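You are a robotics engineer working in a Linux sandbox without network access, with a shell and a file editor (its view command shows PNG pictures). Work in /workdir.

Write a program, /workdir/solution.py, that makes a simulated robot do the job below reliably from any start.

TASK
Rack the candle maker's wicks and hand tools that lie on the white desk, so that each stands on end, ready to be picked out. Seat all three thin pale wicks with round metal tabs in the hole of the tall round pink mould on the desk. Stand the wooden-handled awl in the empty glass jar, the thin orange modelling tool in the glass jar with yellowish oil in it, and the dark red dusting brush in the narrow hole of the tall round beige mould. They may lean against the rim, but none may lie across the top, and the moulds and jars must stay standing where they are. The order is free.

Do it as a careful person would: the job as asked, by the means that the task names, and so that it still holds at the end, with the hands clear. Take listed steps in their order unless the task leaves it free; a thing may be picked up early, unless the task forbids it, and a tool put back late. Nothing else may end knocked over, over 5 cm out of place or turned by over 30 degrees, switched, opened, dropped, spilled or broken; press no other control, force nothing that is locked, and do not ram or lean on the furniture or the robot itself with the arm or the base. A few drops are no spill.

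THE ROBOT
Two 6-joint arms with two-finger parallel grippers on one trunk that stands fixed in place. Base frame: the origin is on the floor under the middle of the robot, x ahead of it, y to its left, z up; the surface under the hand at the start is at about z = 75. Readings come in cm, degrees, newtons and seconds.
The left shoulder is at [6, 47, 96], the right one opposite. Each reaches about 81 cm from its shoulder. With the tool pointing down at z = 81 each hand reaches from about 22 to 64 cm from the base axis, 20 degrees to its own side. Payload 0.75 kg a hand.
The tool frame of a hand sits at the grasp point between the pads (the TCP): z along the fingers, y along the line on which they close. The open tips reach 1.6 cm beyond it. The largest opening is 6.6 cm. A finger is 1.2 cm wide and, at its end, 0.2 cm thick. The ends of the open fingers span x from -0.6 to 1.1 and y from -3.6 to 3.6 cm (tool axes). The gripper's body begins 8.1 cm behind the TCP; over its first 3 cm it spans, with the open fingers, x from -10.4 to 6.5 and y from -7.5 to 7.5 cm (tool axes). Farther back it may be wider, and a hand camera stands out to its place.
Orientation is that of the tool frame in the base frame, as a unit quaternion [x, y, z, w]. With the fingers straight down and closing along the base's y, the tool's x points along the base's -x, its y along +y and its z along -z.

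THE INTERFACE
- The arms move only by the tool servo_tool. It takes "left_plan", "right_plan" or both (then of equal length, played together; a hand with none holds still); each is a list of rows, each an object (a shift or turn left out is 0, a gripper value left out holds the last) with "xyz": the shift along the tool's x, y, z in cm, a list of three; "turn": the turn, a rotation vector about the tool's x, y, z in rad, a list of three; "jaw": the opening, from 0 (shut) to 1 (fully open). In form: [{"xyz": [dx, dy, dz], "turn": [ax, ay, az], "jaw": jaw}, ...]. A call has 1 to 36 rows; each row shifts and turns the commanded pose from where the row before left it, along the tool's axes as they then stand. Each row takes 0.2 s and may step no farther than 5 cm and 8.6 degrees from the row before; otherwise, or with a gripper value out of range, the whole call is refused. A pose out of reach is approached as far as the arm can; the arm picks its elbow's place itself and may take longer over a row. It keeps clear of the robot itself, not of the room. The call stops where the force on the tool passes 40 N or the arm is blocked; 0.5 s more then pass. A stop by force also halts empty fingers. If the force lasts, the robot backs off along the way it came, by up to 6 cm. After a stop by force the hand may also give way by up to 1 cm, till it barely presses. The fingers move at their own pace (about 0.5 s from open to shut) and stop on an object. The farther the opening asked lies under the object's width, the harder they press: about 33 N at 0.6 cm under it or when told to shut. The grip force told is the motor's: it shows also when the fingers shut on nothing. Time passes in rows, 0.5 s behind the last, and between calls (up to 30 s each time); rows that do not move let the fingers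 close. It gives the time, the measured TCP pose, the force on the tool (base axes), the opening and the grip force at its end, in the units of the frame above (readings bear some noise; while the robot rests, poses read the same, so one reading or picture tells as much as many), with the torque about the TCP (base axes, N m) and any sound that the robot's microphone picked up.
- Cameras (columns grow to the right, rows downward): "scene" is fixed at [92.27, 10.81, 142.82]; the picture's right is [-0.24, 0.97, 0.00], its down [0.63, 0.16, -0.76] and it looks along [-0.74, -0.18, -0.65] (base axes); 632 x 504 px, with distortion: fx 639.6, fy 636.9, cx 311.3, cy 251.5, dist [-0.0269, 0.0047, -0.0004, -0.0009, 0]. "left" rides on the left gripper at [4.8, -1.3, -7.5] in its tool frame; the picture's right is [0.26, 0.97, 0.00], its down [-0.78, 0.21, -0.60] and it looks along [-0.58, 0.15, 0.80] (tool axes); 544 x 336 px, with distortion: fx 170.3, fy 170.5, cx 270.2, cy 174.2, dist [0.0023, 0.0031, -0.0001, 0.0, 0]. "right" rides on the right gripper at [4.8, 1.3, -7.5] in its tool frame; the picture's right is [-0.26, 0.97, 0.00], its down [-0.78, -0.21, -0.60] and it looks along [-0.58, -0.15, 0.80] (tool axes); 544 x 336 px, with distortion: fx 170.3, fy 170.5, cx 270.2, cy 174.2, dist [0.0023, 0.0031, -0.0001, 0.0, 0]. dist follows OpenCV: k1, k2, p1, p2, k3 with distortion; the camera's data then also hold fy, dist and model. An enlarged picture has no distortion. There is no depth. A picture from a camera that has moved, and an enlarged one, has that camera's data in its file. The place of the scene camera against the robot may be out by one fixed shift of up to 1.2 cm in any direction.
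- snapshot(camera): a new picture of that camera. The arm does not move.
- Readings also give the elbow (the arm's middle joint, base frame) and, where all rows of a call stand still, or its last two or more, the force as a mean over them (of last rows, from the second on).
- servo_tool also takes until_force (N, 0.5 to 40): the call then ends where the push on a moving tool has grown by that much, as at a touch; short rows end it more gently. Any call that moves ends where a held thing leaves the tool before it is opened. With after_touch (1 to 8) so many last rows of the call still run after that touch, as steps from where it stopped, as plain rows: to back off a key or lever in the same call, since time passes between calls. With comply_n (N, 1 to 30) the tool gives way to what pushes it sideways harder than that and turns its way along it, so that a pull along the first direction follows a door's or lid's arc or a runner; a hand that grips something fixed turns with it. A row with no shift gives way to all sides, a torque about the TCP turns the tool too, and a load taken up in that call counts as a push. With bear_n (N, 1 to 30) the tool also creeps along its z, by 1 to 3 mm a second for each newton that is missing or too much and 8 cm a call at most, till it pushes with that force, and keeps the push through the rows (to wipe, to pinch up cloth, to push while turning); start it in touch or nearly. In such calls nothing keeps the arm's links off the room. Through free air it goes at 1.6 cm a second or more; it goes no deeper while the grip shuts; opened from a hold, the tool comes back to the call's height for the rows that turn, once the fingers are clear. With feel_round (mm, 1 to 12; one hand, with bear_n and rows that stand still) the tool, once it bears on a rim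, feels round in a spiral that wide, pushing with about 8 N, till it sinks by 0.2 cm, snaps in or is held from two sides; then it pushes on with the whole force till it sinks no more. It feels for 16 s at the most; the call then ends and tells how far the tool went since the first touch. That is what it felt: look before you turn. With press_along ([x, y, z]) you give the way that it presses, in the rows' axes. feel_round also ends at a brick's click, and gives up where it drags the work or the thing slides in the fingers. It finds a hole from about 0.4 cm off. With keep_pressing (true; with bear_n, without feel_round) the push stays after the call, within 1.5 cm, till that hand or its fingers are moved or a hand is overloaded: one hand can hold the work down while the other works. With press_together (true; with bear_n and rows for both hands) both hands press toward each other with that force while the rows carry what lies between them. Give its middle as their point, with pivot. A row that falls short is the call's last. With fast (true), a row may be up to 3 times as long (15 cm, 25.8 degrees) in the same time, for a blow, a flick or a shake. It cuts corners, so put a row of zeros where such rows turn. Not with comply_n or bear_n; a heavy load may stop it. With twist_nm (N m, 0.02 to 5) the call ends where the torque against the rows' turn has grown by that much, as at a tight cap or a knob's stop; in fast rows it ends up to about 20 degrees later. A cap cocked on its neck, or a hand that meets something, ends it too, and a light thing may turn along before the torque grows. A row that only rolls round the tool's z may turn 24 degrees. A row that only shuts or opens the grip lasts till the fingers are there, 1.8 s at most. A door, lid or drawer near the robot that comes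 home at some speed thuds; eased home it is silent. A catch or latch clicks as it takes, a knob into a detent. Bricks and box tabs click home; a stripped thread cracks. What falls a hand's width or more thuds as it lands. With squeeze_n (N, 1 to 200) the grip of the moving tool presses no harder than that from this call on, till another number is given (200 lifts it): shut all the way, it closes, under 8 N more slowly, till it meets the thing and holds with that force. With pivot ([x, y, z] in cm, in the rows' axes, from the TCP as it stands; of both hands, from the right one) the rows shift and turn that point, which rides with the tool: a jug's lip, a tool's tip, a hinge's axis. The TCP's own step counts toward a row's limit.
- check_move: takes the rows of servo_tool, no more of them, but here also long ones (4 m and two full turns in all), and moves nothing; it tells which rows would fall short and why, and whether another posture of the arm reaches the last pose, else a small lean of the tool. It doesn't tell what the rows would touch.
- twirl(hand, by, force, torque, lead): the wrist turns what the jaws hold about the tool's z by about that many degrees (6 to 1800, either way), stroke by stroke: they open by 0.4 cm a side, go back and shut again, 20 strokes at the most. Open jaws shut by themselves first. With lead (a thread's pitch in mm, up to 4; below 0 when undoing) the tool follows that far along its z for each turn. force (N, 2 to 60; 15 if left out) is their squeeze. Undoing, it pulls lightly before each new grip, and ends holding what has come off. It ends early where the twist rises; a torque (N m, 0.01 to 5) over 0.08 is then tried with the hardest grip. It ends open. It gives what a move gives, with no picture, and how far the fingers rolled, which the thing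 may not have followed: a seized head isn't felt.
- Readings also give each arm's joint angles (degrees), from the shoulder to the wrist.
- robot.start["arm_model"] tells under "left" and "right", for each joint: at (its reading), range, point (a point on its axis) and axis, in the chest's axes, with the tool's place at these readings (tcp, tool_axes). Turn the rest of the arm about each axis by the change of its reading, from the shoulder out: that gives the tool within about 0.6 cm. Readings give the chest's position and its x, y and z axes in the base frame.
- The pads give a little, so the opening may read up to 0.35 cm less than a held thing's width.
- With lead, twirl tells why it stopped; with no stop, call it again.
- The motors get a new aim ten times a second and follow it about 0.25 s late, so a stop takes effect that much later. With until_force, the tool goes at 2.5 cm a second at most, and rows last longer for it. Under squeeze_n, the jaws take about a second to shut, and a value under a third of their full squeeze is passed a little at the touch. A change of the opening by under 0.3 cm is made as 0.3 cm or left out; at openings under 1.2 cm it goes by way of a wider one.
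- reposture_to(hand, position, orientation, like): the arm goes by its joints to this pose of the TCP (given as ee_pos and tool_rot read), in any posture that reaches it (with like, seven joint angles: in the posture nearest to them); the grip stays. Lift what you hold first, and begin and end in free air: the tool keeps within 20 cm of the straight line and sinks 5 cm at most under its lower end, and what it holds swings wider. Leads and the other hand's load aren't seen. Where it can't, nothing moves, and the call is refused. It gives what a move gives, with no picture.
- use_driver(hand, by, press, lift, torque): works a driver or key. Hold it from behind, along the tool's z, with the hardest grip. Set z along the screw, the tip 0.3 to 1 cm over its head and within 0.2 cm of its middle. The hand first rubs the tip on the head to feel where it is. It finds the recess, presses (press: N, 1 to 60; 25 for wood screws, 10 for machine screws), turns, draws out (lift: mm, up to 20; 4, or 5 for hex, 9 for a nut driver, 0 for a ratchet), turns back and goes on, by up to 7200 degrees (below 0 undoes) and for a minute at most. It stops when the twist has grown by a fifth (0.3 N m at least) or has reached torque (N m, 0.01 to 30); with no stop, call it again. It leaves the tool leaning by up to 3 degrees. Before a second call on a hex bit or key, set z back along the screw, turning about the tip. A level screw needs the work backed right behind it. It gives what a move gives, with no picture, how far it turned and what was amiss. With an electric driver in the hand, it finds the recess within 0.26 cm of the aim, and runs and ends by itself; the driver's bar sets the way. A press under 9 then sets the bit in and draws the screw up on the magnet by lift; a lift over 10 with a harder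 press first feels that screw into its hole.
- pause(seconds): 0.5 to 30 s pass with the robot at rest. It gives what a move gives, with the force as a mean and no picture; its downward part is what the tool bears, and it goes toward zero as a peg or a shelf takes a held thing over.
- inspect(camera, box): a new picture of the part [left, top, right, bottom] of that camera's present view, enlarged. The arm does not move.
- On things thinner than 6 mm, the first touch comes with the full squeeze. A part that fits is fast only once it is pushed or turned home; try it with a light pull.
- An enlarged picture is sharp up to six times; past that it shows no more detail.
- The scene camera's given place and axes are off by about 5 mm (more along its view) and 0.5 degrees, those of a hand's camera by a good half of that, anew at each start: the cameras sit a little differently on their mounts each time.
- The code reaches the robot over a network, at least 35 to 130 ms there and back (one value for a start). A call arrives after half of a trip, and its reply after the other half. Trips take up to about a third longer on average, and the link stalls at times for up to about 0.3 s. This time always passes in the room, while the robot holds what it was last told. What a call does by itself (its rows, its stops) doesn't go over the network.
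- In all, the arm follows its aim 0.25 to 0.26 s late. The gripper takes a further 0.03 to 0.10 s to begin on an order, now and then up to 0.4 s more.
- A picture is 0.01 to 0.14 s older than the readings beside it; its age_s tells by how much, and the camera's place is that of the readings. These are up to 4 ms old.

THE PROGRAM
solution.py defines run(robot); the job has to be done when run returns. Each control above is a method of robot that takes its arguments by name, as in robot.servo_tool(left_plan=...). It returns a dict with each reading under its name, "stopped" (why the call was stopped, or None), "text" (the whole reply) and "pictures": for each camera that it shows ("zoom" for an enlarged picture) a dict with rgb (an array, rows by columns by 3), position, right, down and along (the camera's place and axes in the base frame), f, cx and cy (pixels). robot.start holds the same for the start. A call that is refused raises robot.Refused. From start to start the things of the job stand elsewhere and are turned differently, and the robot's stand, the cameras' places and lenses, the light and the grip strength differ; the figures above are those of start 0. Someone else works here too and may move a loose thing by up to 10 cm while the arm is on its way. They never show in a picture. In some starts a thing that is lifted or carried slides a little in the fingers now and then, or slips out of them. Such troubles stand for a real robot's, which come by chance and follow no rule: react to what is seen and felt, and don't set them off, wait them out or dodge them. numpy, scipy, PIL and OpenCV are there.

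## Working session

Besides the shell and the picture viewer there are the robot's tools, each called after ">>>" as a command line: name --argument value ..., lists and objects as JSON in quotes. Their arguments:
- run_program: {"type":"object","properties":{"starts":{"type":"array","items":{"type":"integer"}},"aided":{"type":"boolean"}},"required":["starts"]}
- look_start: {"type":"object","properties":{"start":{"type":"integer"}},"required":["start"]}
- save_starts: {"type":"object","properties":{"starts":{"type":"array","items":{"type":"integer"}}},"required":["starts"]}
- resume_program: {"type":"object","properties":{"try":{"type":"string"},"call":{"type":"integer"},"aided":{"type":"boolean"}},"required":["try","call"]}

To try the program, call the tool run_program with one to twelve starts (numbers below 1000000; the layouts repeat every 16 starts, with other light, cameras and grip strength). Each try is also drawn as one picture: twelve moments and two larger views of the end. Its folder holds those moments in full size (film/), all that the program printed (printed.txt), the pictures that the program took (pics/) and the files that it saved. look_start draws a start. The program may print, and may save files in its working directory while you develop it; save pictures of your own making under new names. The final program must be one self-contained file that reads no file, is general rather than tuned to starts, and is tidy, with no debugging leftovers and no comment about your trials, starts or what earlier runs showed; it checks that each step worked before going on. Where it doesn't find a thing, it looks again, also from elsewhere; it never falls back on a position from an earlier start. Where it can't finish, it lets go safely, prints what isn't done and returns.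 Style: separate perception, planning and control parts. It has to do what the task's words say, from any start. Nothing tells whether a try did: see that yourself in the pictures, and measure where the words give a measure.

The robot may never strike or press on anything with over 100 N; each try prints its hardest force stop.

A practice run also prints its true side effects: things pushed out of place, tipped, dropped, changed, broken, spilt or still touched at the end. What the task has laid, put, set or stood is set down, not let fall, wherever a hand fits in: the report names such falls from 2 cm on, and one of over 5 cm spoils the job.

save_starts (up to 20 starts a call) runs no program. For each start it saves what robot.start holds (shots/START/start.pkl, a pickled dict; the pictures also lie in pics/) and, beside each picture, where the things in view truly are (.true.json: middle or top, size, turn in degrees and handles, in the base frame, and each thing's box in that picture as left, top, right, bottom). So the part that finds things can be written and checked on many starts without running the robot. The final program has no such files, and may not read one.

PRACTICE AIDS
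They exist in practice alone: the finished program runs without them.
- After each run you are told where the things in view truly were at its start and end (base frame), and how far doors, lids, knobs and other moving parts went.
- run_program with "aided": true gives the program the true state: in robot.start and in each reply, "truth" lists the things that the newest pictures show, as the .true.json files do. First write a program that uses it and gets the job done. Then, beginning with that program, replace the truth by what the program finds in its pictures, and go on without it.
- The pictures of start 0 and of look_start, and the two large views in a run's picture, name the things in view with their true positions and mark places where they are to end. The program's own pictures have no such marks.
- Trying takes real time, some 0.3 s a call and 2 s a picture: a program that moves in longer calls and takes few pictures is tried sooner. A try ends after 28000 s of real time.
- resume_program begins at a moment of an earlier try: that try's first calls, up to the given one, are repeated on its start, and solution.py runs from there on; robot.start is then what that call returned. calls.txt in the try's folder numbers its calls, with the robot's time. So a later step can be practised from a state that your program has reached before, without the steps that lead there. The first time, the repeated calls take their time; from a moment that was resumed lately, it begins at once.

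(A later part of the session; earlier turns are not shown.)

View /workdir/tmp/a.png

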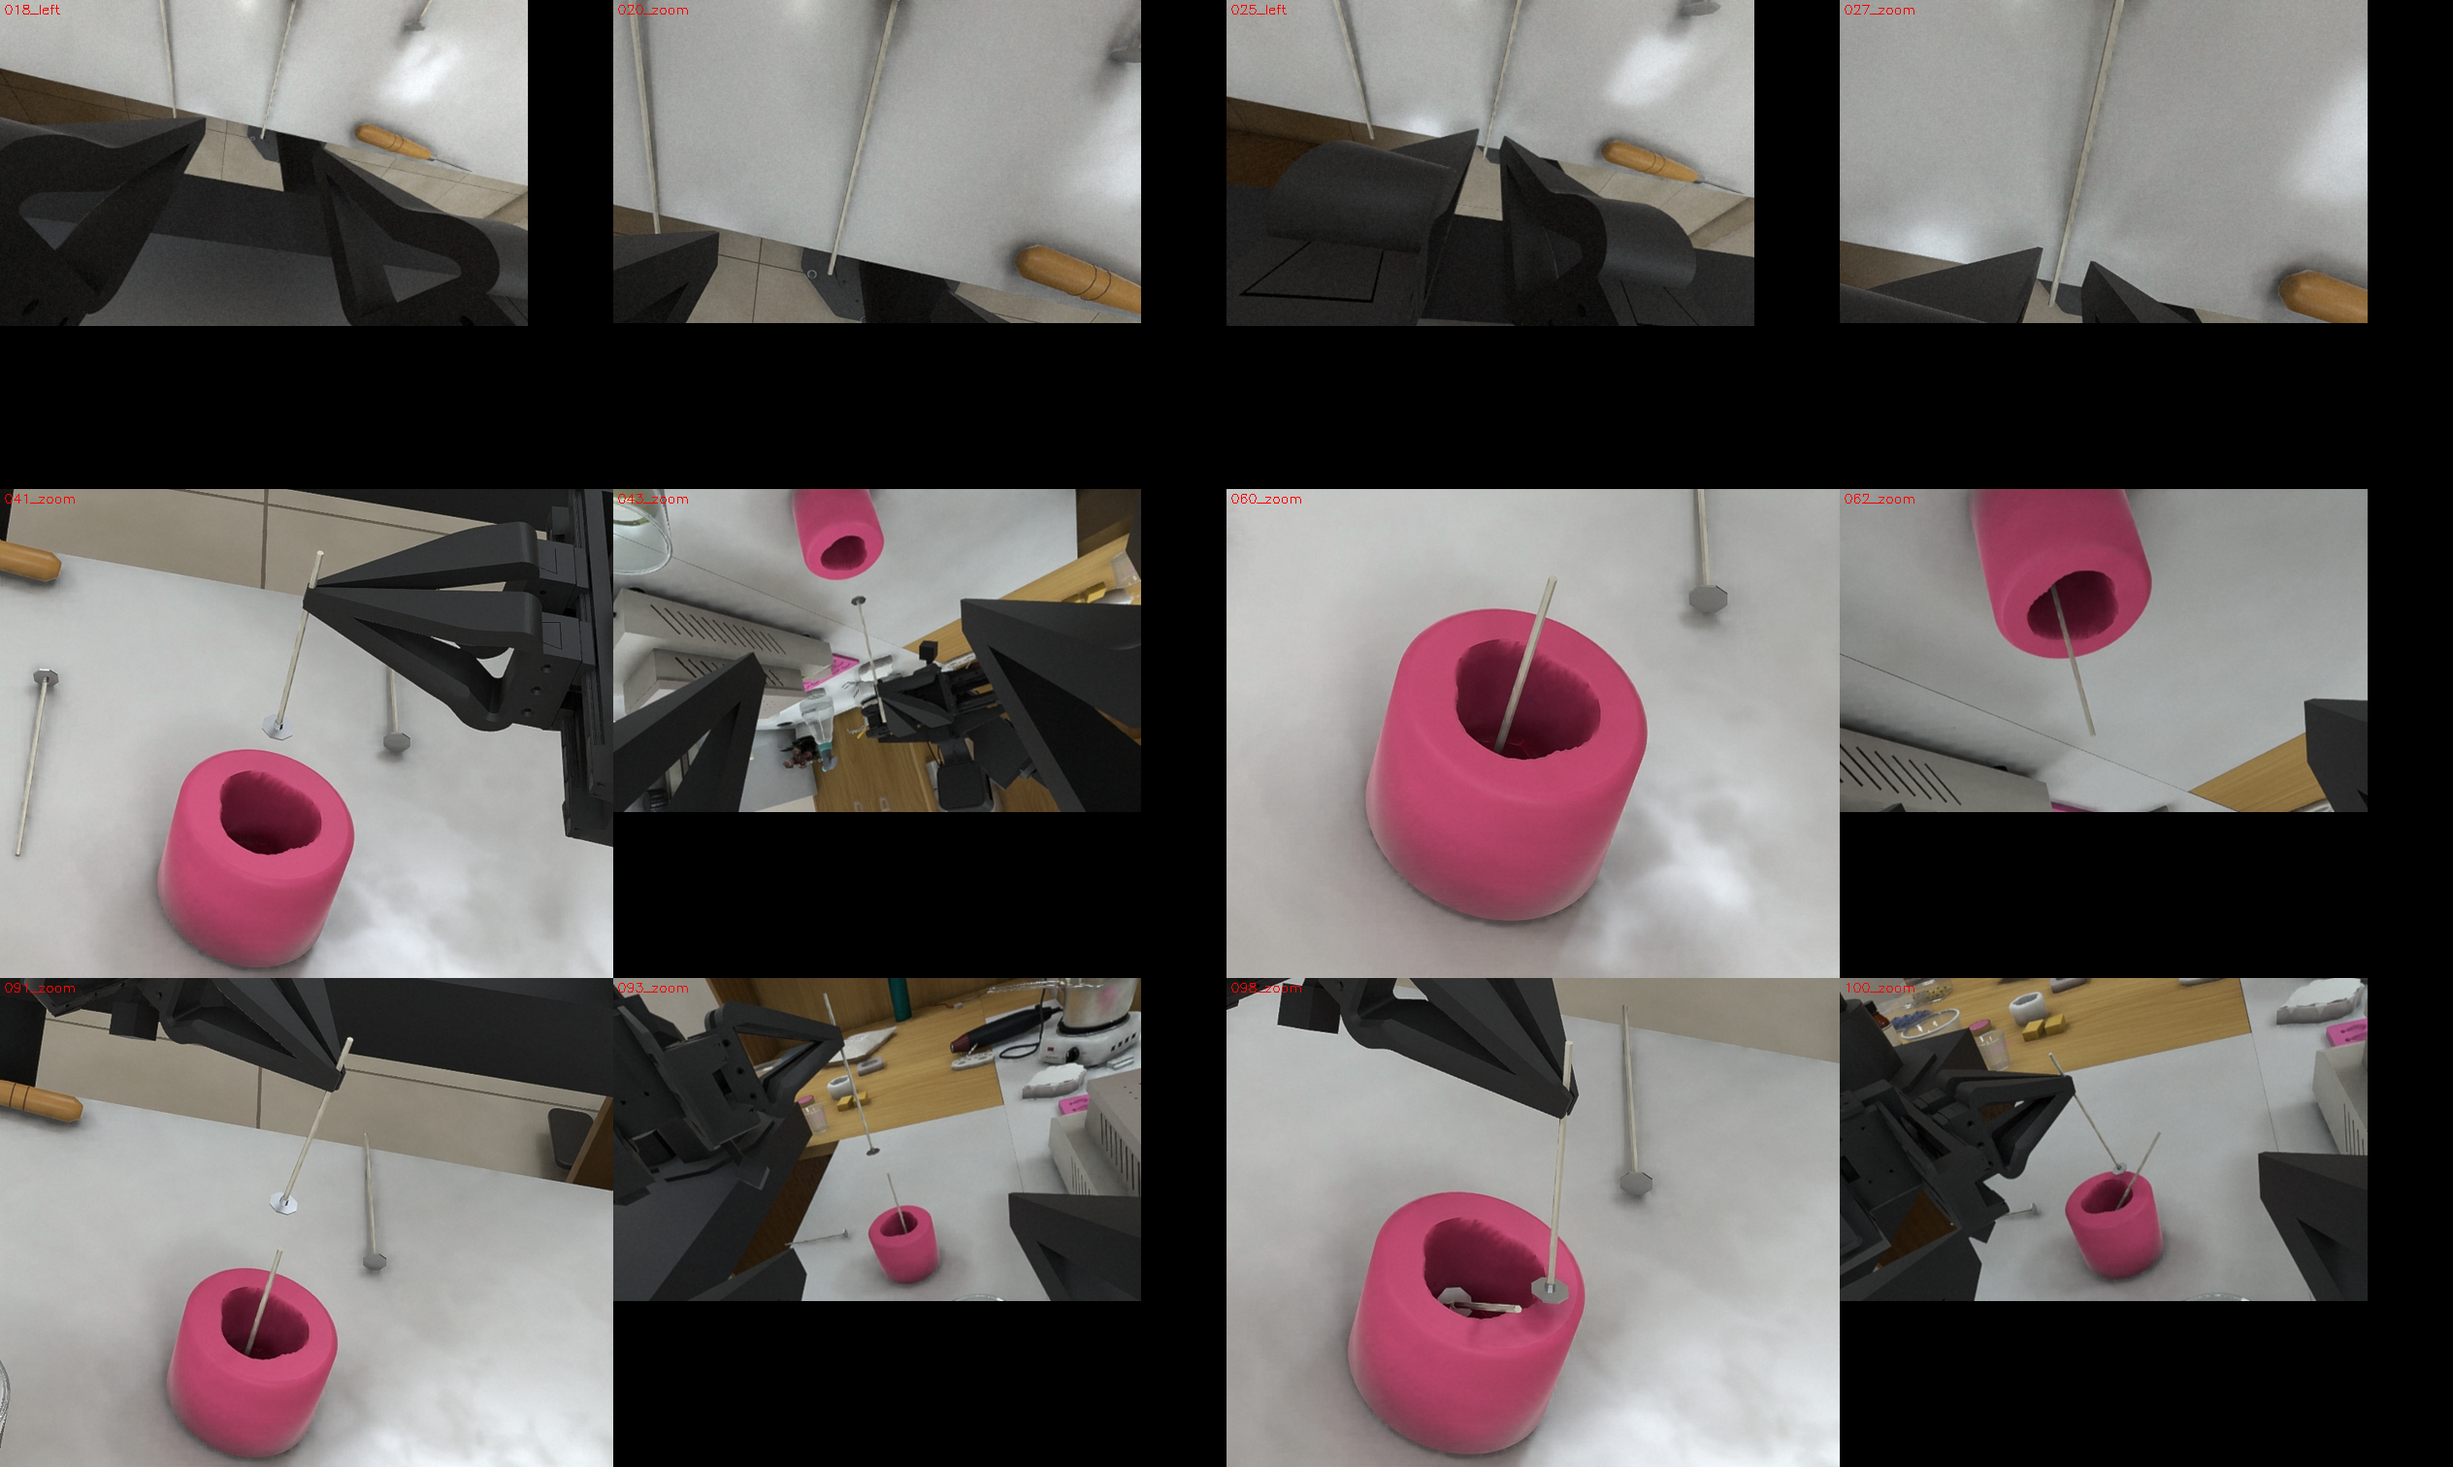

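```bash
cd /workdir; cat src/1_head.py src/3_planning.py
```

```text
"""Racks a candle maker's wicks and hand tools: each is stood on end in its mould or jar.

Every loose thing is treated as a rod. One hand pinches it off the desk under the eye of its own
camera and turns it upright; the scene camera and the other hand's camera then measure where its
foot is against the mouth of its holder, and it is lowered to the holder's floor and let go.

Parts: things and geometry, perception, planning, control, and the job that ties them together.
Lengths are in cm and in the base frame, angles in radians unless they say otherwise.
"""
import itertools
from dataclasses import dataclass, field, replace
from functools import cached_property
from typing import NamedTuple

import cv2
import numpy as np
from scipy.spatial.transform import Rotation

# ======================================================================================
# Things and geometry
# ======================================================================================

DEG = np.pi / 180
EX, EY, UP = np.eye(3)
DESK_Z = 75.0
WORK_X, WORK_Y = (19.0, 66.0), (-56.0, 50.0)      # the part of the desk that the hands reach
HANDS = ("left", "right")


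@dataclass(frozen=True)
class HolderKind:
    """A round mould or jar. Heights count from the desk."""
    name: str
    radius: float
    height: float
    bore: float             # free radius of the hole
    floor: float


@dataclass(frozen=True)
class RodKind:
    """A long thing. Distances count from its foot, the end that goes into the holder."""
    name: str
    count: int
    holder: HolderKind
    profile: tuple          # (distance, radius) from foot to head
    body: tuple             # the stretch that has the thing's own colour
    rest: tuple             # height of foot and head over the desk where it lies
    grips: tuple            # where it may be held, the best first
    opening: float          # of the jaws as they go round it
    slant: float            # liked best between the fingers and the square to the rod, degrees
    lean: float             # with which it is set down, degrees
    seat: float             # of its foot from the holder's middle, the way that it leans
    tab: float = 0.0        # radius of the disc at its foot
    reversible: bool = False

    @property
    def length(self):
        return self.profile[-1][0]

    def radius(self, distance):
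        return np.interp(distance, *zip(*self.profile))


PINK_MOULD = HolderKind("pink mould", radius=3.5, height=6.0, bore=1.55, floor=2.0)
BEIGE_MOULD = HolderKind("beige mould", radius=3.7, height=6.0, bore=1.1, floor=3.4)
EMPTY_JAR = HolderKind("empty jar", radius=3.1, height=6.8, bore=2.6, floor=0.7)
OIL_JAR = replace(EMPTY_JAR, name="jar with oil")
HOLDER_KINDS = (PINK_MOULD, BEIGE_MOULD, OIL_JAR, EMPTY_JAR)

WICK = RodKind(
    "wick", 3, PINK_MOULD, profile=((0, 0.1), (10, 0.1)), body=(0.5, 10), rest=(0.58, 0.08),
    grips=(7.8, 7.0), opening=1.5, slant=5, lean=4, seat=0.6, tab=0.58)
MODELLING_TOOL = RodKind(
    "modelling tool", 1, OIL_JAR,
    profile=((0, 0.05), (1.2, 0.35), (2.6, 0.17), (3.3, 0.17), (3.35, 0.28), (5, 0.45),
             (12.2, 0.45), (13.85, 0.28), (13.9, 0.17), (14.6, 0.17), (16, 0.35), (17.2, 0.05)),
    body=(3.35, 13.85), rest=(0.45, 0.45), grips=(10.2, 11.2, 9.4, 12.2), opening=2.4,
    slant=25, lean=16, seat=0.0, reversible=True)
AWL = RodKind(
    "awl", 1, EMPTY_JAR,
    profile=((0, 0.03), (5.1, 0.12), (5.15, 0.35), (5.95, 0.37), (6, 0.45), (9, 0.72), (13, 0.8),
             (13.8, 0.45)),
    body=(6, 13.8), rest=(0.65, 0.8), grips=(10.6, 11.6, 9.6), opening=3.2,
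    slant=25, lean=14, seat=0.0)
BRUSH = RodKind(
    "brush", 1, BEIGE_MOULD,
    profile=((0, 0.27), (8, 0.53), (11.5, 0.48), (13.6, 0.55), (14.8, 0.68), (16.2, 0.2)),
    body=(0, 11.5), rest=(0.45, 0.68), grips=(8.6, 9.8, 7.4, 11), opening=2.6,
    slant=25, lean=10, seat=0.0)
ROD_KINDS = (WICK, MODELLING_TOOL, AWL, BRUSH)


def unit(v):
    return v / np.maximum(np.linalg.norm(v, axis=-1, keepdims=True), 1e-9)


def level(v):
    """The horizontal part of a vector."""
    return v * [1.0, 1.0, 0.0]


def heading(azimuth, elevation=0.0):
    azimuth, elevation = np.broadcast_arrays(azimuth, elevation)
    flat = np.cos(elevation)
    return np.stack([flat * np.cos(azimuth), flat * np.sin(azimuth), np.sin(elevation)], -1)


def turn(axis, angle):
    """Rotation matrices about unit axes."""
    return Rotation.from_rotvec(np.asarray(angle)[..., None] * axis).as_matrix()


def turn_between(a, b):
    """The least rotation that takes the unit vector a to b."""
    normal = np.cross(a, b)
    return turn(unit(normal), np.arctan2(np.linalg.norm(normal, axis=-1), np.sum(a * b, -1)))


def segment_distance(points, a, b):
    share = np.clip(np.sum((points - a) * (b - a), -1) / np.sum((b - a) ** 2, -1), 0, 1)
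    return np.linalg.norm(points - a - share[..., None] * (b - a), axis=-1)


def combinations(*choices):
    """One array for each list of choices; together they run through all combinations."""
    return np.array(list(itertools.product(*choices)), float).T


class Pose(NamedTuple):
    """Place and axes of a hand's tool frame; it may also hold a whole batch of them."""
    pos: np.ndarray
    rot: np.ndarray

    def shifted(self, by):
        return Pose(self.pos + by, self.rot)

    def pick(self, index):
        return Pose(self.pos[index], self.rot[index])


@dataclass(eq=False)
class Rod:
    kind: RodKind
    foot: np.ndarray
    axis: np.ndarray
    score: float = 0.0

    def at(self, distance):
        return self.foot + np.multiply.outer(distance, self.axis)

    @property
    def head(self):
        return self.at(self.kind.length)

    @property
    def middle(self):
        return self.at(self.kind.length / 2)

    def shifted(self, by):
        return replace(self, foot=self.foot + by)

    def reversed(self):
        return replace(self, foot=self.head, axis=-self.axis)

    def in_tool(self, pose):
        return Rod(self.kind, (self.foot - pose.pos) @ pose.rot, self.axis @ pose.rot)

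    def in_base(self, pose):
        return Rod(self.kind, pose.pos + pose.rot @ self.foot, pose.rot @ self.axis)


def lying_rod(kind, middle, direction):
    """The rod as it rests on the desk, with its head that way from its middle."""
    half = unit(level(direction)) * kind.length / 2
    foot = level(middle) - half + (DESK_Z + kind.rest[0]) * UP
    head = level(middle) + half + (DESK_Z + kind.rest[1]) * UP
    return Rod(kind, foot, unit(head - foot))


@dataclass(eq=False)
class Holder:
    kind: HolderKind
    mouth: np.ndarray
    score: float = 0.0

    def at(self, height):
        return self.mouth + np.multiply.outer(np.subtract(height, self.kind.height), UP)


@dataclass
class Desk:
    """What is known of the things. Racked rods are kept relative to their holder's mouth."""
    holders: dict = field(default_factory=dict)
    lying: list = field(default_factory=list)
    racked: list = field(default_factory=list)

    def standing(self):
        return [rod.shifted(self.holders[rod.kind.holder].mouth) for rod in self.racked
                if rod.kind.holder in self.holders]

    def racked_count(self, kind):
        return sum(rod.kind is kind for rod in self.racked)


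# ======================================================================================
# Planning
# ======================================================================================

FINGERS_DOWN = np.diag([-1.0, 1.0, -1.0])
FINGERTIP = np.array([0.25, 0.0, 1.6])            # middle of the fingers' ends, tool axes
STAND_FRONT, STAND_TOP = 17.6, 83.3               # the board that carries the arms
CLUTTER_FRONT, CLUTTER_TOP = 60.0, 86.0           # the back of the desk, where other things stand
HOVER = 6.0                                       # over a grasp, for the first close look
LIFT = 11.0                                       # over a grasp, before the rod is turned
ENTRY = 1.8                                       # of a rod's foot over the mouth, for aiming
BACK_OFF = 6.0                                    # from a rod that was let go


class Kinematics:
    """Closed-form kinematics of one arm, with the measures from the robot's own arm model.

    The joints are waist, shoulder, elbow, forearm roll, wrist pitch and wrist roll, with their
    signs turned so that both arms share the formulas."""

    MOVING = [0, 1, 3, 4, 5, 6]
    TOOL = np.array([[0.0, 0, 1], [0, 1, 0], [-1, 0, 0]])

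    def __init__(self, start, hand):
        model = start["arm_model"][hand]
        point, axis = np.array(model["point"]), np.array(model["axis"])
        upper, fore, tool = point[3] - point[1], point[5] - point[3], model["tcp"] - point[5]
        self.hand = hand
        self.shoulder = point[1] + start["chest position"]
        self.upper, self.fore, self.tool = (np.linalg.norm(v) for v in (upper, fore, tool))
        self.crook = np.arccos(upper[2] / self.upper) * np.sign(upper @ fore - upper[2] * fore[2])
        self.crook -= model["at"][1] * DEG
        self.signs = np.sign([axis[0] @ UP, 1, 1, axis[4] @ fore, 1, axis[6] @ tool])
        self.low, self.high = np.array(model["range"])[self.MOVING].T * DEG
        pose, camera = read_pose(start, hand), start["pictures"][hand]
        self.camera = (camera["position"] - pose.pos) @ pose.rot
        self.gaze = unit(camera["along"] - 0.3 * np.asarray(camera["down"])) @ pose.rot

    def from_reading(self, degrees):
        return np.array(degrees)[self.MOVING] * DEG * self.signs

    def to_reading(self, joints):
        return np.insert(joints * self.signs / DEG, 2, 0.0).tolist()

    def elbow(self, joints):
        return self.shoulder + self.upper * heading(joints[..., 0], np.pi / 2 - self.crook - joints[..., 1])

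    def forward(self, joints):
        waist, shoulder, elbow, roll, pitch, twist = joints.T
        fore = turn(UP, waist) @ turn(EY, shoulder + elbow - np.pi / 2)
        hand = fore @ turn(EX, roll) @ turn(EY, pitch) @ turn(EX, twist)
        return Pose(self.elbow(joints) + self.fore * fore[..., 0] + self.tool * hand[..., 0], hand @ self.TOOL)

    def inverse(self, pose, bend):
        """Joints for poses, with the wrist pitched to the side that bend (+1 or -1) gives."""
        x, y, z = (pose.pos - self.tool * pose.rot[..., 2] - self.shoulder).T
        waist, out = np.arctan2(y, x), np.hypot(x, y)
        span = np.hypot(out, z)
        cosine = (self.upper ** 2 + span ** 2 - self.fore ** 2) / (2 * self.upper * span)
        upper = np.arctan2(out, z) - np.arccos(np.clip(cosine, -1, 1))
        fore = np.arctan2(self.upper * np.cos(upper) - z, out - self.upper * np.sin(upper))
        wrist = np.swapaxes(turn(UP, waist) @ turn(EY, fore), -1, -2) @ pose.rot @ self.TOOL.T
        return np.stack([waist, upper - self.crook, fore + np.pi / 2 - upper + self.crook,
                         np.arctan2(bend * wrist[..., 1, 0], -bend * wrist[..., 2, 0]),
                         bend * np.arccos(np.clip(wrist[..., 0, 0], -1, 1)),
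                         np.arctan2(bend * wrist[..., 0, 1], bend * wrist[..., 0, 2])], -1)

    def slack(self, joints):
        """Degrees left to the nearest joint limit, to a stretched arm or to a straight wrist."""
        to_limit = np.minimum(joints - self.low, self.high - joints).min(-1)
        to_stretch = joints[..., 2] - self.crook - 20 * DEG
        to_straight = np.abs(joints[..., 4]) - 6 * DEG
        return np.minimum.reduce([to_limit, to_stretch, to_straight]) / DEG

    def hull(self, opening):
        """Points that outline the hand, in tool axes."""
        def box(*spans):
            grid = combinations(*(np.linspace(a, b, int(np.ceil((b - a) / 2.6)) + 1) for a, b in spans))
            return grid.T[np.any([(g == a) | (g == b) for g, (a, b) in zip(grid, spans)], 0)]

        parts = [box((-1.7, 3.0), (-7.5, 7.5), (-9.7, -7.6)),
                 box((-3.2, 2.0), (-2.5, 2.5), (-22.0, -9.7)),
                 box((-10.4, -5.3), (-2.5, 2.5), (-13.5, -9.3)),
                 box(*((c - 1.2, c + 1.2) for c in self.camera + [0.4, 0, 0]))]
        finger = ((1.6, -0.2, 0.7, 0.2), (0.0, -0.7, 1.1, 0.65), (-1.5, -1.2, 1.5, 1.2),
                  (-3.0, -1.7, 2.0, 1.8), (-4.5, -2.2, 2.8, 2.3), (-6.5, -1.9, 2.3, 2.4))
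        for z, back, front, thick in finger:
            outer = opening / 2 + thick
            parts.append(combinations((back, (back + front) / 2, front), (-outer, outer), (z,)).T)
        return np.vstack(parts)

    def body(self, pose, joints, opening):
        """Balls (middles, radii) round hand and forearm; they grow with what the readings may be off."""
        hull = self.hull(opening)
        hand = pose.pos[..., None, :] + hull @ np.swapaxes(pose.rot, -1, -2)
        wrist = (pose.pos - self.tool * pose.rot[..., 2])[..., None, :]
        share = np.linspace(0.1, 1, 8)[:, None]
        forearm = wrist + share * (self.elbow(joints)[..., None, :] - wrist)
        doubt = np.minimum(0.3 + 0.06 * np.linalg.norm(hull, axis=1), 1.2)
        return np.concatenate([hand, forearm], -2), np.r_[doubt, np.full(len(share), 4.0)]


def clearance(balls, desk, skip=None, touching=False):
    """Least distance of the balls from the robot's stand, the desk and all on it but the rod skip.

    With touching, the fingers (the smallest balls) may come down to the desk."""
    points, radii = balls
    x, z = points[..., 0], points[..., 2]

    def corner(a, b):
        return np.hypot(np.maximum(a, 0), np.maximum(b, 0)) + np.minimum(np.maximum(a, b), 0)

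    gaps = [np.where(touching & (radii < 0.6), np.inf, z - DESK_Z),
            corner(x - STAND_FRONT, z - STAND_TOP), corner(CLUTTER_FRONT - x, z - CLUTTER_TOP) + 0.5]
    for holder in desk.holders.values():
        aside = np.linalg.norm(points[..., :2] - holder.mouth[:2], axis=-1)
        gaps.append(corner(aside - holder.kind.radius, z - holder.mouth[2]))
    for rod in desk.lying + desk.standing():
        if rod is not skip:
            gaps.append(segment_distance(points, rod.foot, rod.head) - rod.kind.radius(rod.kind.grips[0]))
    return (np.minimum.reduce(gaps) - radii).min(-1)


def shortfall(value, wanted, scale):
    """A cost that is 0 from the wanted value up and 1 at scale under it."""
    return (np.maximum(wanted - value, 0) / scale) ** 2


def stations_cost(kin, stations, bend, opening, desk, **contact):
    """Cost of going straight through batches of poses; infinite where the arm can't."""
    joints = np.array([kin.inverse(pose, bend) for pose in stations])
    slack = kin.slack(joints).min(0)
    swing = np.abs(np.diff(joints, axis=0)).max((0, 2), initial=0.0)
    able = (slack > 4) & (swing < 70 * DEG)
    room = np.full(len(slack), -np.inf)
    if able.any():
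        room[able] = np.min([clearance(kin.body(pose.pick(able), q[able], opening), desk, **contact)
                             for pose, q in zip(stations, joints)], 0)
    cost = shortfall(slack, 18, 10) + shortfall(room, 0.8, 0.5) + shortfall(room, 2.5, 3) + 0.5 * swing ** 2
    return np.where(room > -0.3, cost, np.inf), joints[0]


def sight_gap(balls, eye, target):
    """How far the balls stay from the line of sight."""
    return (segment_distance(balls[0], target, eye) - balls[1]).min(-1)


class Grasp(NamedTuple):
    cost: float
    hand: str
    rod: Rod
    style: np.ndarray       # grip distance, side of the hand toward the foot, slant, roll
    pose: Pose
    joints: np.ndarray


class Seating(NamedTuple):
    cost: float
    rot: np.ndarray
    joints: np.ndarray      # at the entry
    entry: np.ndarray       # of the rod's foot, from the holder's mouth
    seat: np.ndarray        # the same
    away: np.ndarray        # the hand's way out


def grasp_pose(rod, style):
    """The pose with the open fingers round the lying rod and down on the desk."""
    grip, side, slant, roll = style
    along = unit(level(rod.axis))
    square = np.c_[-along, np.cross(UP, along), -UP] @ turn(UP, (1 - side) * np.pi / 2)
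    rot = turn(along, roll * DEG) @ turn(np.cross(UP, along), slant * DEG) @ square
    tip_height = 0.45 * np.abs(rot[..., 2, 0]) + (rod.kind.opening / 2 + 0.2) * np.abs(rot[..., 2, 1])
    point = rod.at(grip)
    beyond = (DESK_Z + tip_height - point[..., 2]) / rot[..., 2, 2]
    return Pose(point + beyond[..., None] * rot[..., 2] - rot @ FINGERTIP, rot)


def grasp_options(kin, rod, original, desk, grips):
    """The ways for one hand to take the rod, the cheapest first."""
    kind = rod.kind
    slants = (-10, 0, 5, 10, 20) if kind.tab else (-10, 0, 10, 18, 25, 32)
    styles = combinations(grips, (1, -1), slants, (0, -5, 5, -10, 10, -16, 16))
    poses = grasp_pose(rod, styles)
    stations = [poses, poses.shifted(2.5 * UP), poses.shifted(HOVER * UP), poses.shifted(LIFT * UP)]
    cost, joints = stations_cost(kin, stations, 1, kind.opening, desk, skip=original, touching=True)
    grip, _, slant, roll = styles
    cost += 0.25 * np.abs(grip - grips[0]) + ((slant - kind.slant) / 20) ** 2 + (roll / 10) ** 2
    return [Grasp(cost[i], kin.hand, rod, styles[:, i], poses.pick(i), joints[i])
            for i in np.argsort(cost) if np.isfinite(cost[i])]


def plan_seating(kin, held, desk, eye, step=15):
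    """The best way to stand the held rod (in tool axes) in its holder, in sight of the eye."""
    kind, holder = held.kind, desk.holders[held.kind.holder]
    spin, way, bend = combinations(np.arange(0, 360, step) * DEG, np.arange(0, 360, 2 * step) * DEG, (1, -1))
    axis = heading(way, (90 - kind.lean) * DEG)
    rot = turn_between(UP, axis) @ turn(UP, spin) @ turn_between(held.axis, UP)
    seat = kind.seat * heading(way) + (holder.kind.floor - holder.kind.height) * UP
    entry = 0.4 * level(seat) + ENTRY * UP
    away = unit(unit(-level(rot[..., 2])) + 0.35 * UP)
    seated = Pose(holder.mouth + seat - rot @ held.foot, rot)
    above = seated.shifted(entry - seat)
    cost, joints = stations_cost(kin, [above, seated, seated.shifted(BACK_OFF * away)], bend, kind.opening, desk)
    able = np.isfinite(cost)
    if not able.any():
        return None
    balls = kin.body(above.pick(able), joints[able], 0.0)
    cost[able] += 2 * np.minimum(shortfall(sight_gap(balls, eye, holder.mouth + 3 * UP), 2.5, 2), 1)
    mates = [rod for rod in desk.racked if rod.kind is kind]
    if mates:
        apart = np.min([np.arccos(np.clip(heading(way) @ unit(level(rod.foot)), -1, 1)) for rod in mates], 0)
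        cost += ((apart - 2 * np.pi / kind.count) / (30 * DEG)) ** 2
    if len(mates) + 1 < kind.count:
        cost += np.abs(np.sum(heading(way) * unit(level(away)), -1) + 0.5)
    elif not mates:
        cost += 0.3 * (1 - heading(way) @ EX)
    best = np.argmin(cost)
    return Seating(cost[best], rot[best], joints[best], entry[best], seat[best], away[best])


def plan_grasp(kins, rod, desk, eye):
    """The grasp that serves best both to take the rod and to stand it in its holder."""
    best = None
    for kin, way in itertools.product(kins, [rod, rod.reversed()] if rod.kind.reversible else [rod]):
        tried = set()
        for grasp in grasp_options(kin, way, rod, desk, rod.kind.grips):
            hold = tuple(grasp.style[1:3])
            if hold in tried or (best and grasp.cost >= best.cost):
                continue
            tried.add(hold)
            seating = plan_seating(kin, way.in_tool(grasp.pose), desk, eye, step=30)
            if seating:
                cost = grasp.cost + seating.cost + 0.1 * np.abs(seating.joints - grasp.joints).sum()
                if not best or cost < best.cost:
                    best = grasp._replace(cost=cost)
    return best


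def plan_viewpoint(kin, target, desk, other, eyes):
    """Joints from which the hand's camera sees the target past the other arm's balls, and from
    another side than the eyes that already look at it."""
    toward = np.arctan2(*(kin.shoulder - target)[1::-1])
    azimuth, elevation, distance, roll, bend = combinations(
        toward + np.arange(-90, 91, 15) * DEG, np.array([24, 32, 42, 55]) * DEG, (27, 33, 40),
        np.array([0, 180]) * DEG, (1, -1))
    outward = heading(azimuth, elevation)
    rot = (turn(outward, roll) @ turn(UP, azimuth + np.pi) @ turn(EY, elevation) @ kin.TOOL
           @ turn_between(kin.gaze, UP))
    camera = target + distance[:, None] * outward
    poses = Pose(camera - rot @ kin.camera, rot)
    cost, joints = stations_cost(kin, [poses], bend, FULL_OPENING, desk)
    cost += 0.03 * distance + ((elevation - 32 * DEG) / (25 * DEG)) ** 2 + 0.1 * np.abs(joints[:, 3:]).sum(1)
    for eye in eyes:
        cost += 4 * (outward @ unit(eye - target)) ** 4
    for i in np.flatnonzero(np.isfinite(cost)):
        balls = kin.body(poses.pick(i), joints[i], FULL_OPENING)
        apart = balls_apart(balls, other)
        cost[i] += shortfall(apart, 8, 2) + shortfall(clearance(balls, desk), 4, 2) if apart > 3 else np.inf
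        cost[i] += 5 * np.minimum(shortfall(sight_gap(other, camera[i], target), 2.5, 2), 1)
        for rod in desk.standing():
            if np.linalg.norm(level(rod.foot - target)) > 4:
                stem = rod.at(np.linspace(0, rod.kind.length, 12))
                cost[i] += shortfall(sight_gap((stem, 0.5), camera[i], target), 3, 2.5)
    return joints[np.argmin(cost)] if np.isfinite(cost).any() else None


def plan_rest(kin, eye):
    """Joints with which the arm hides the least of the desk from the eye and is out of the other's way."""
    side = np.sign(kin.shoulder[1])
    pos = combinations((8, 16, 24, 32, 40), side * np.array([24, 32, 42, 52, 60]), (102, 110)).T
    poses = Pose(pos, np.tile(FINGERS_DOWN, (len(pos), 1, 1)))
    cost, joints = stations_cost(kin, [poses], 1, FULL_OPENING, Desk())
    cost += shortfall(np.linalg.norm(level(pos - kin.shoulder), axis=1), 22, 1)
    cost += 0.02 * np.linalg.norm(pos - [24, side * 32, 102], axis=1)
    spots = combinations(np.arange(22, 60, 4), np.arange(-46, 42, 4), (DESK_Z + 2,)).T[:, None]
    for i in np.flatnonzero(cost < 10):
        cost[i] += 0.2 * np.sum(sight_gap(kin.body(poses.pick(i), joints[i], FULL_OPENING), eye, spots) < 1.5)
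    return joints[np.argmin(cost)]


def balls_apart(a, b):
    gaps = np.linalg.norm(a[0][..., ::2, None, :] - b[0][::2], axis=-1)
    return (gaps - a[1][::2, None] - b[1][::2]).min()


def plan_transit(kin, start, goal, opening, desk, other, held=None):
    """Joints along a free way between two postures. The wrist turns evenly while the tool goes
    straight over the desk, in an arch no higher than it needs."""
    ends = kin.forward(np.array([start, goal])).pos
    best, best_room = None, -np.inf
    for rise, pull in ((0, 0), (4, 0), (8, 0), (13, 0), (8, 8), (19, 0), (13, 14)):
        steps = max(np.abs(goal - start).max() / (5 * DEG), (np.linalg.norm(ends[1] - ends[0]) + 3 * rise) / 2.5)
        share = np.linspace(0, 1, int(steps) + 3)[:, None]
        bulge = rise * UP + pull * unit(level(kin.shoulder - ends.mean(0)))
        done = share * share * (3 - 2 * share) if rise else share
        track = ends[0] + done * (ends[1] - ends[0]) + np.sin(np.pi * share) * bulge
        joints = start + done * (goal - start)
        for _ in range(8):
            pos = kin.forward(joints).pos
            slope = np.stack([(kin.forward(joints + 1e-4 * e).pos - pos) / 1e-4 for e in np.eye(6)[:3]], -1)
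            across = np.swapaxes(slope, 1, 2)
            change = np.linalg.solve(across @ slope + 20 * np.eye(3), across @ (track - pos)[..., None])
            joints[:, :3] += np.clip(change[..., 0], -0.2, 0.2)
            joints[:, 2] = np.clip(joints[:, 2], kin.crook + 20 * DEG, kin.high[2] - 5 * DEG)
        poses = kin.forward(joints)
        points, radii = kin.body(poses, joints, opening)
        if held:
            stem = held.at(np.linspace(0, held.kind.length, 8))
            points = np.concatenate([points, poses.pos[:, None] + stem @ np.swapaxes(poses.rot, 1, 2)], 1)
            radii = np.r_[radii, np.full(len(stem), 1.0)]
        room = clearance((points, radii), desk)
        wanted = np.minimum(2.5, np.minimum(room[0] + 15 * share, room[-1] + 15 * (1 - share)) - 0.3)[:, 0]
        spare = min((room - wanted).min(), balls_apart((points[::2], radii), other) - 3)
        if spare > best_room:
            best, best_room = joints, spare
        if spare >= 0:
            break
    return best
```

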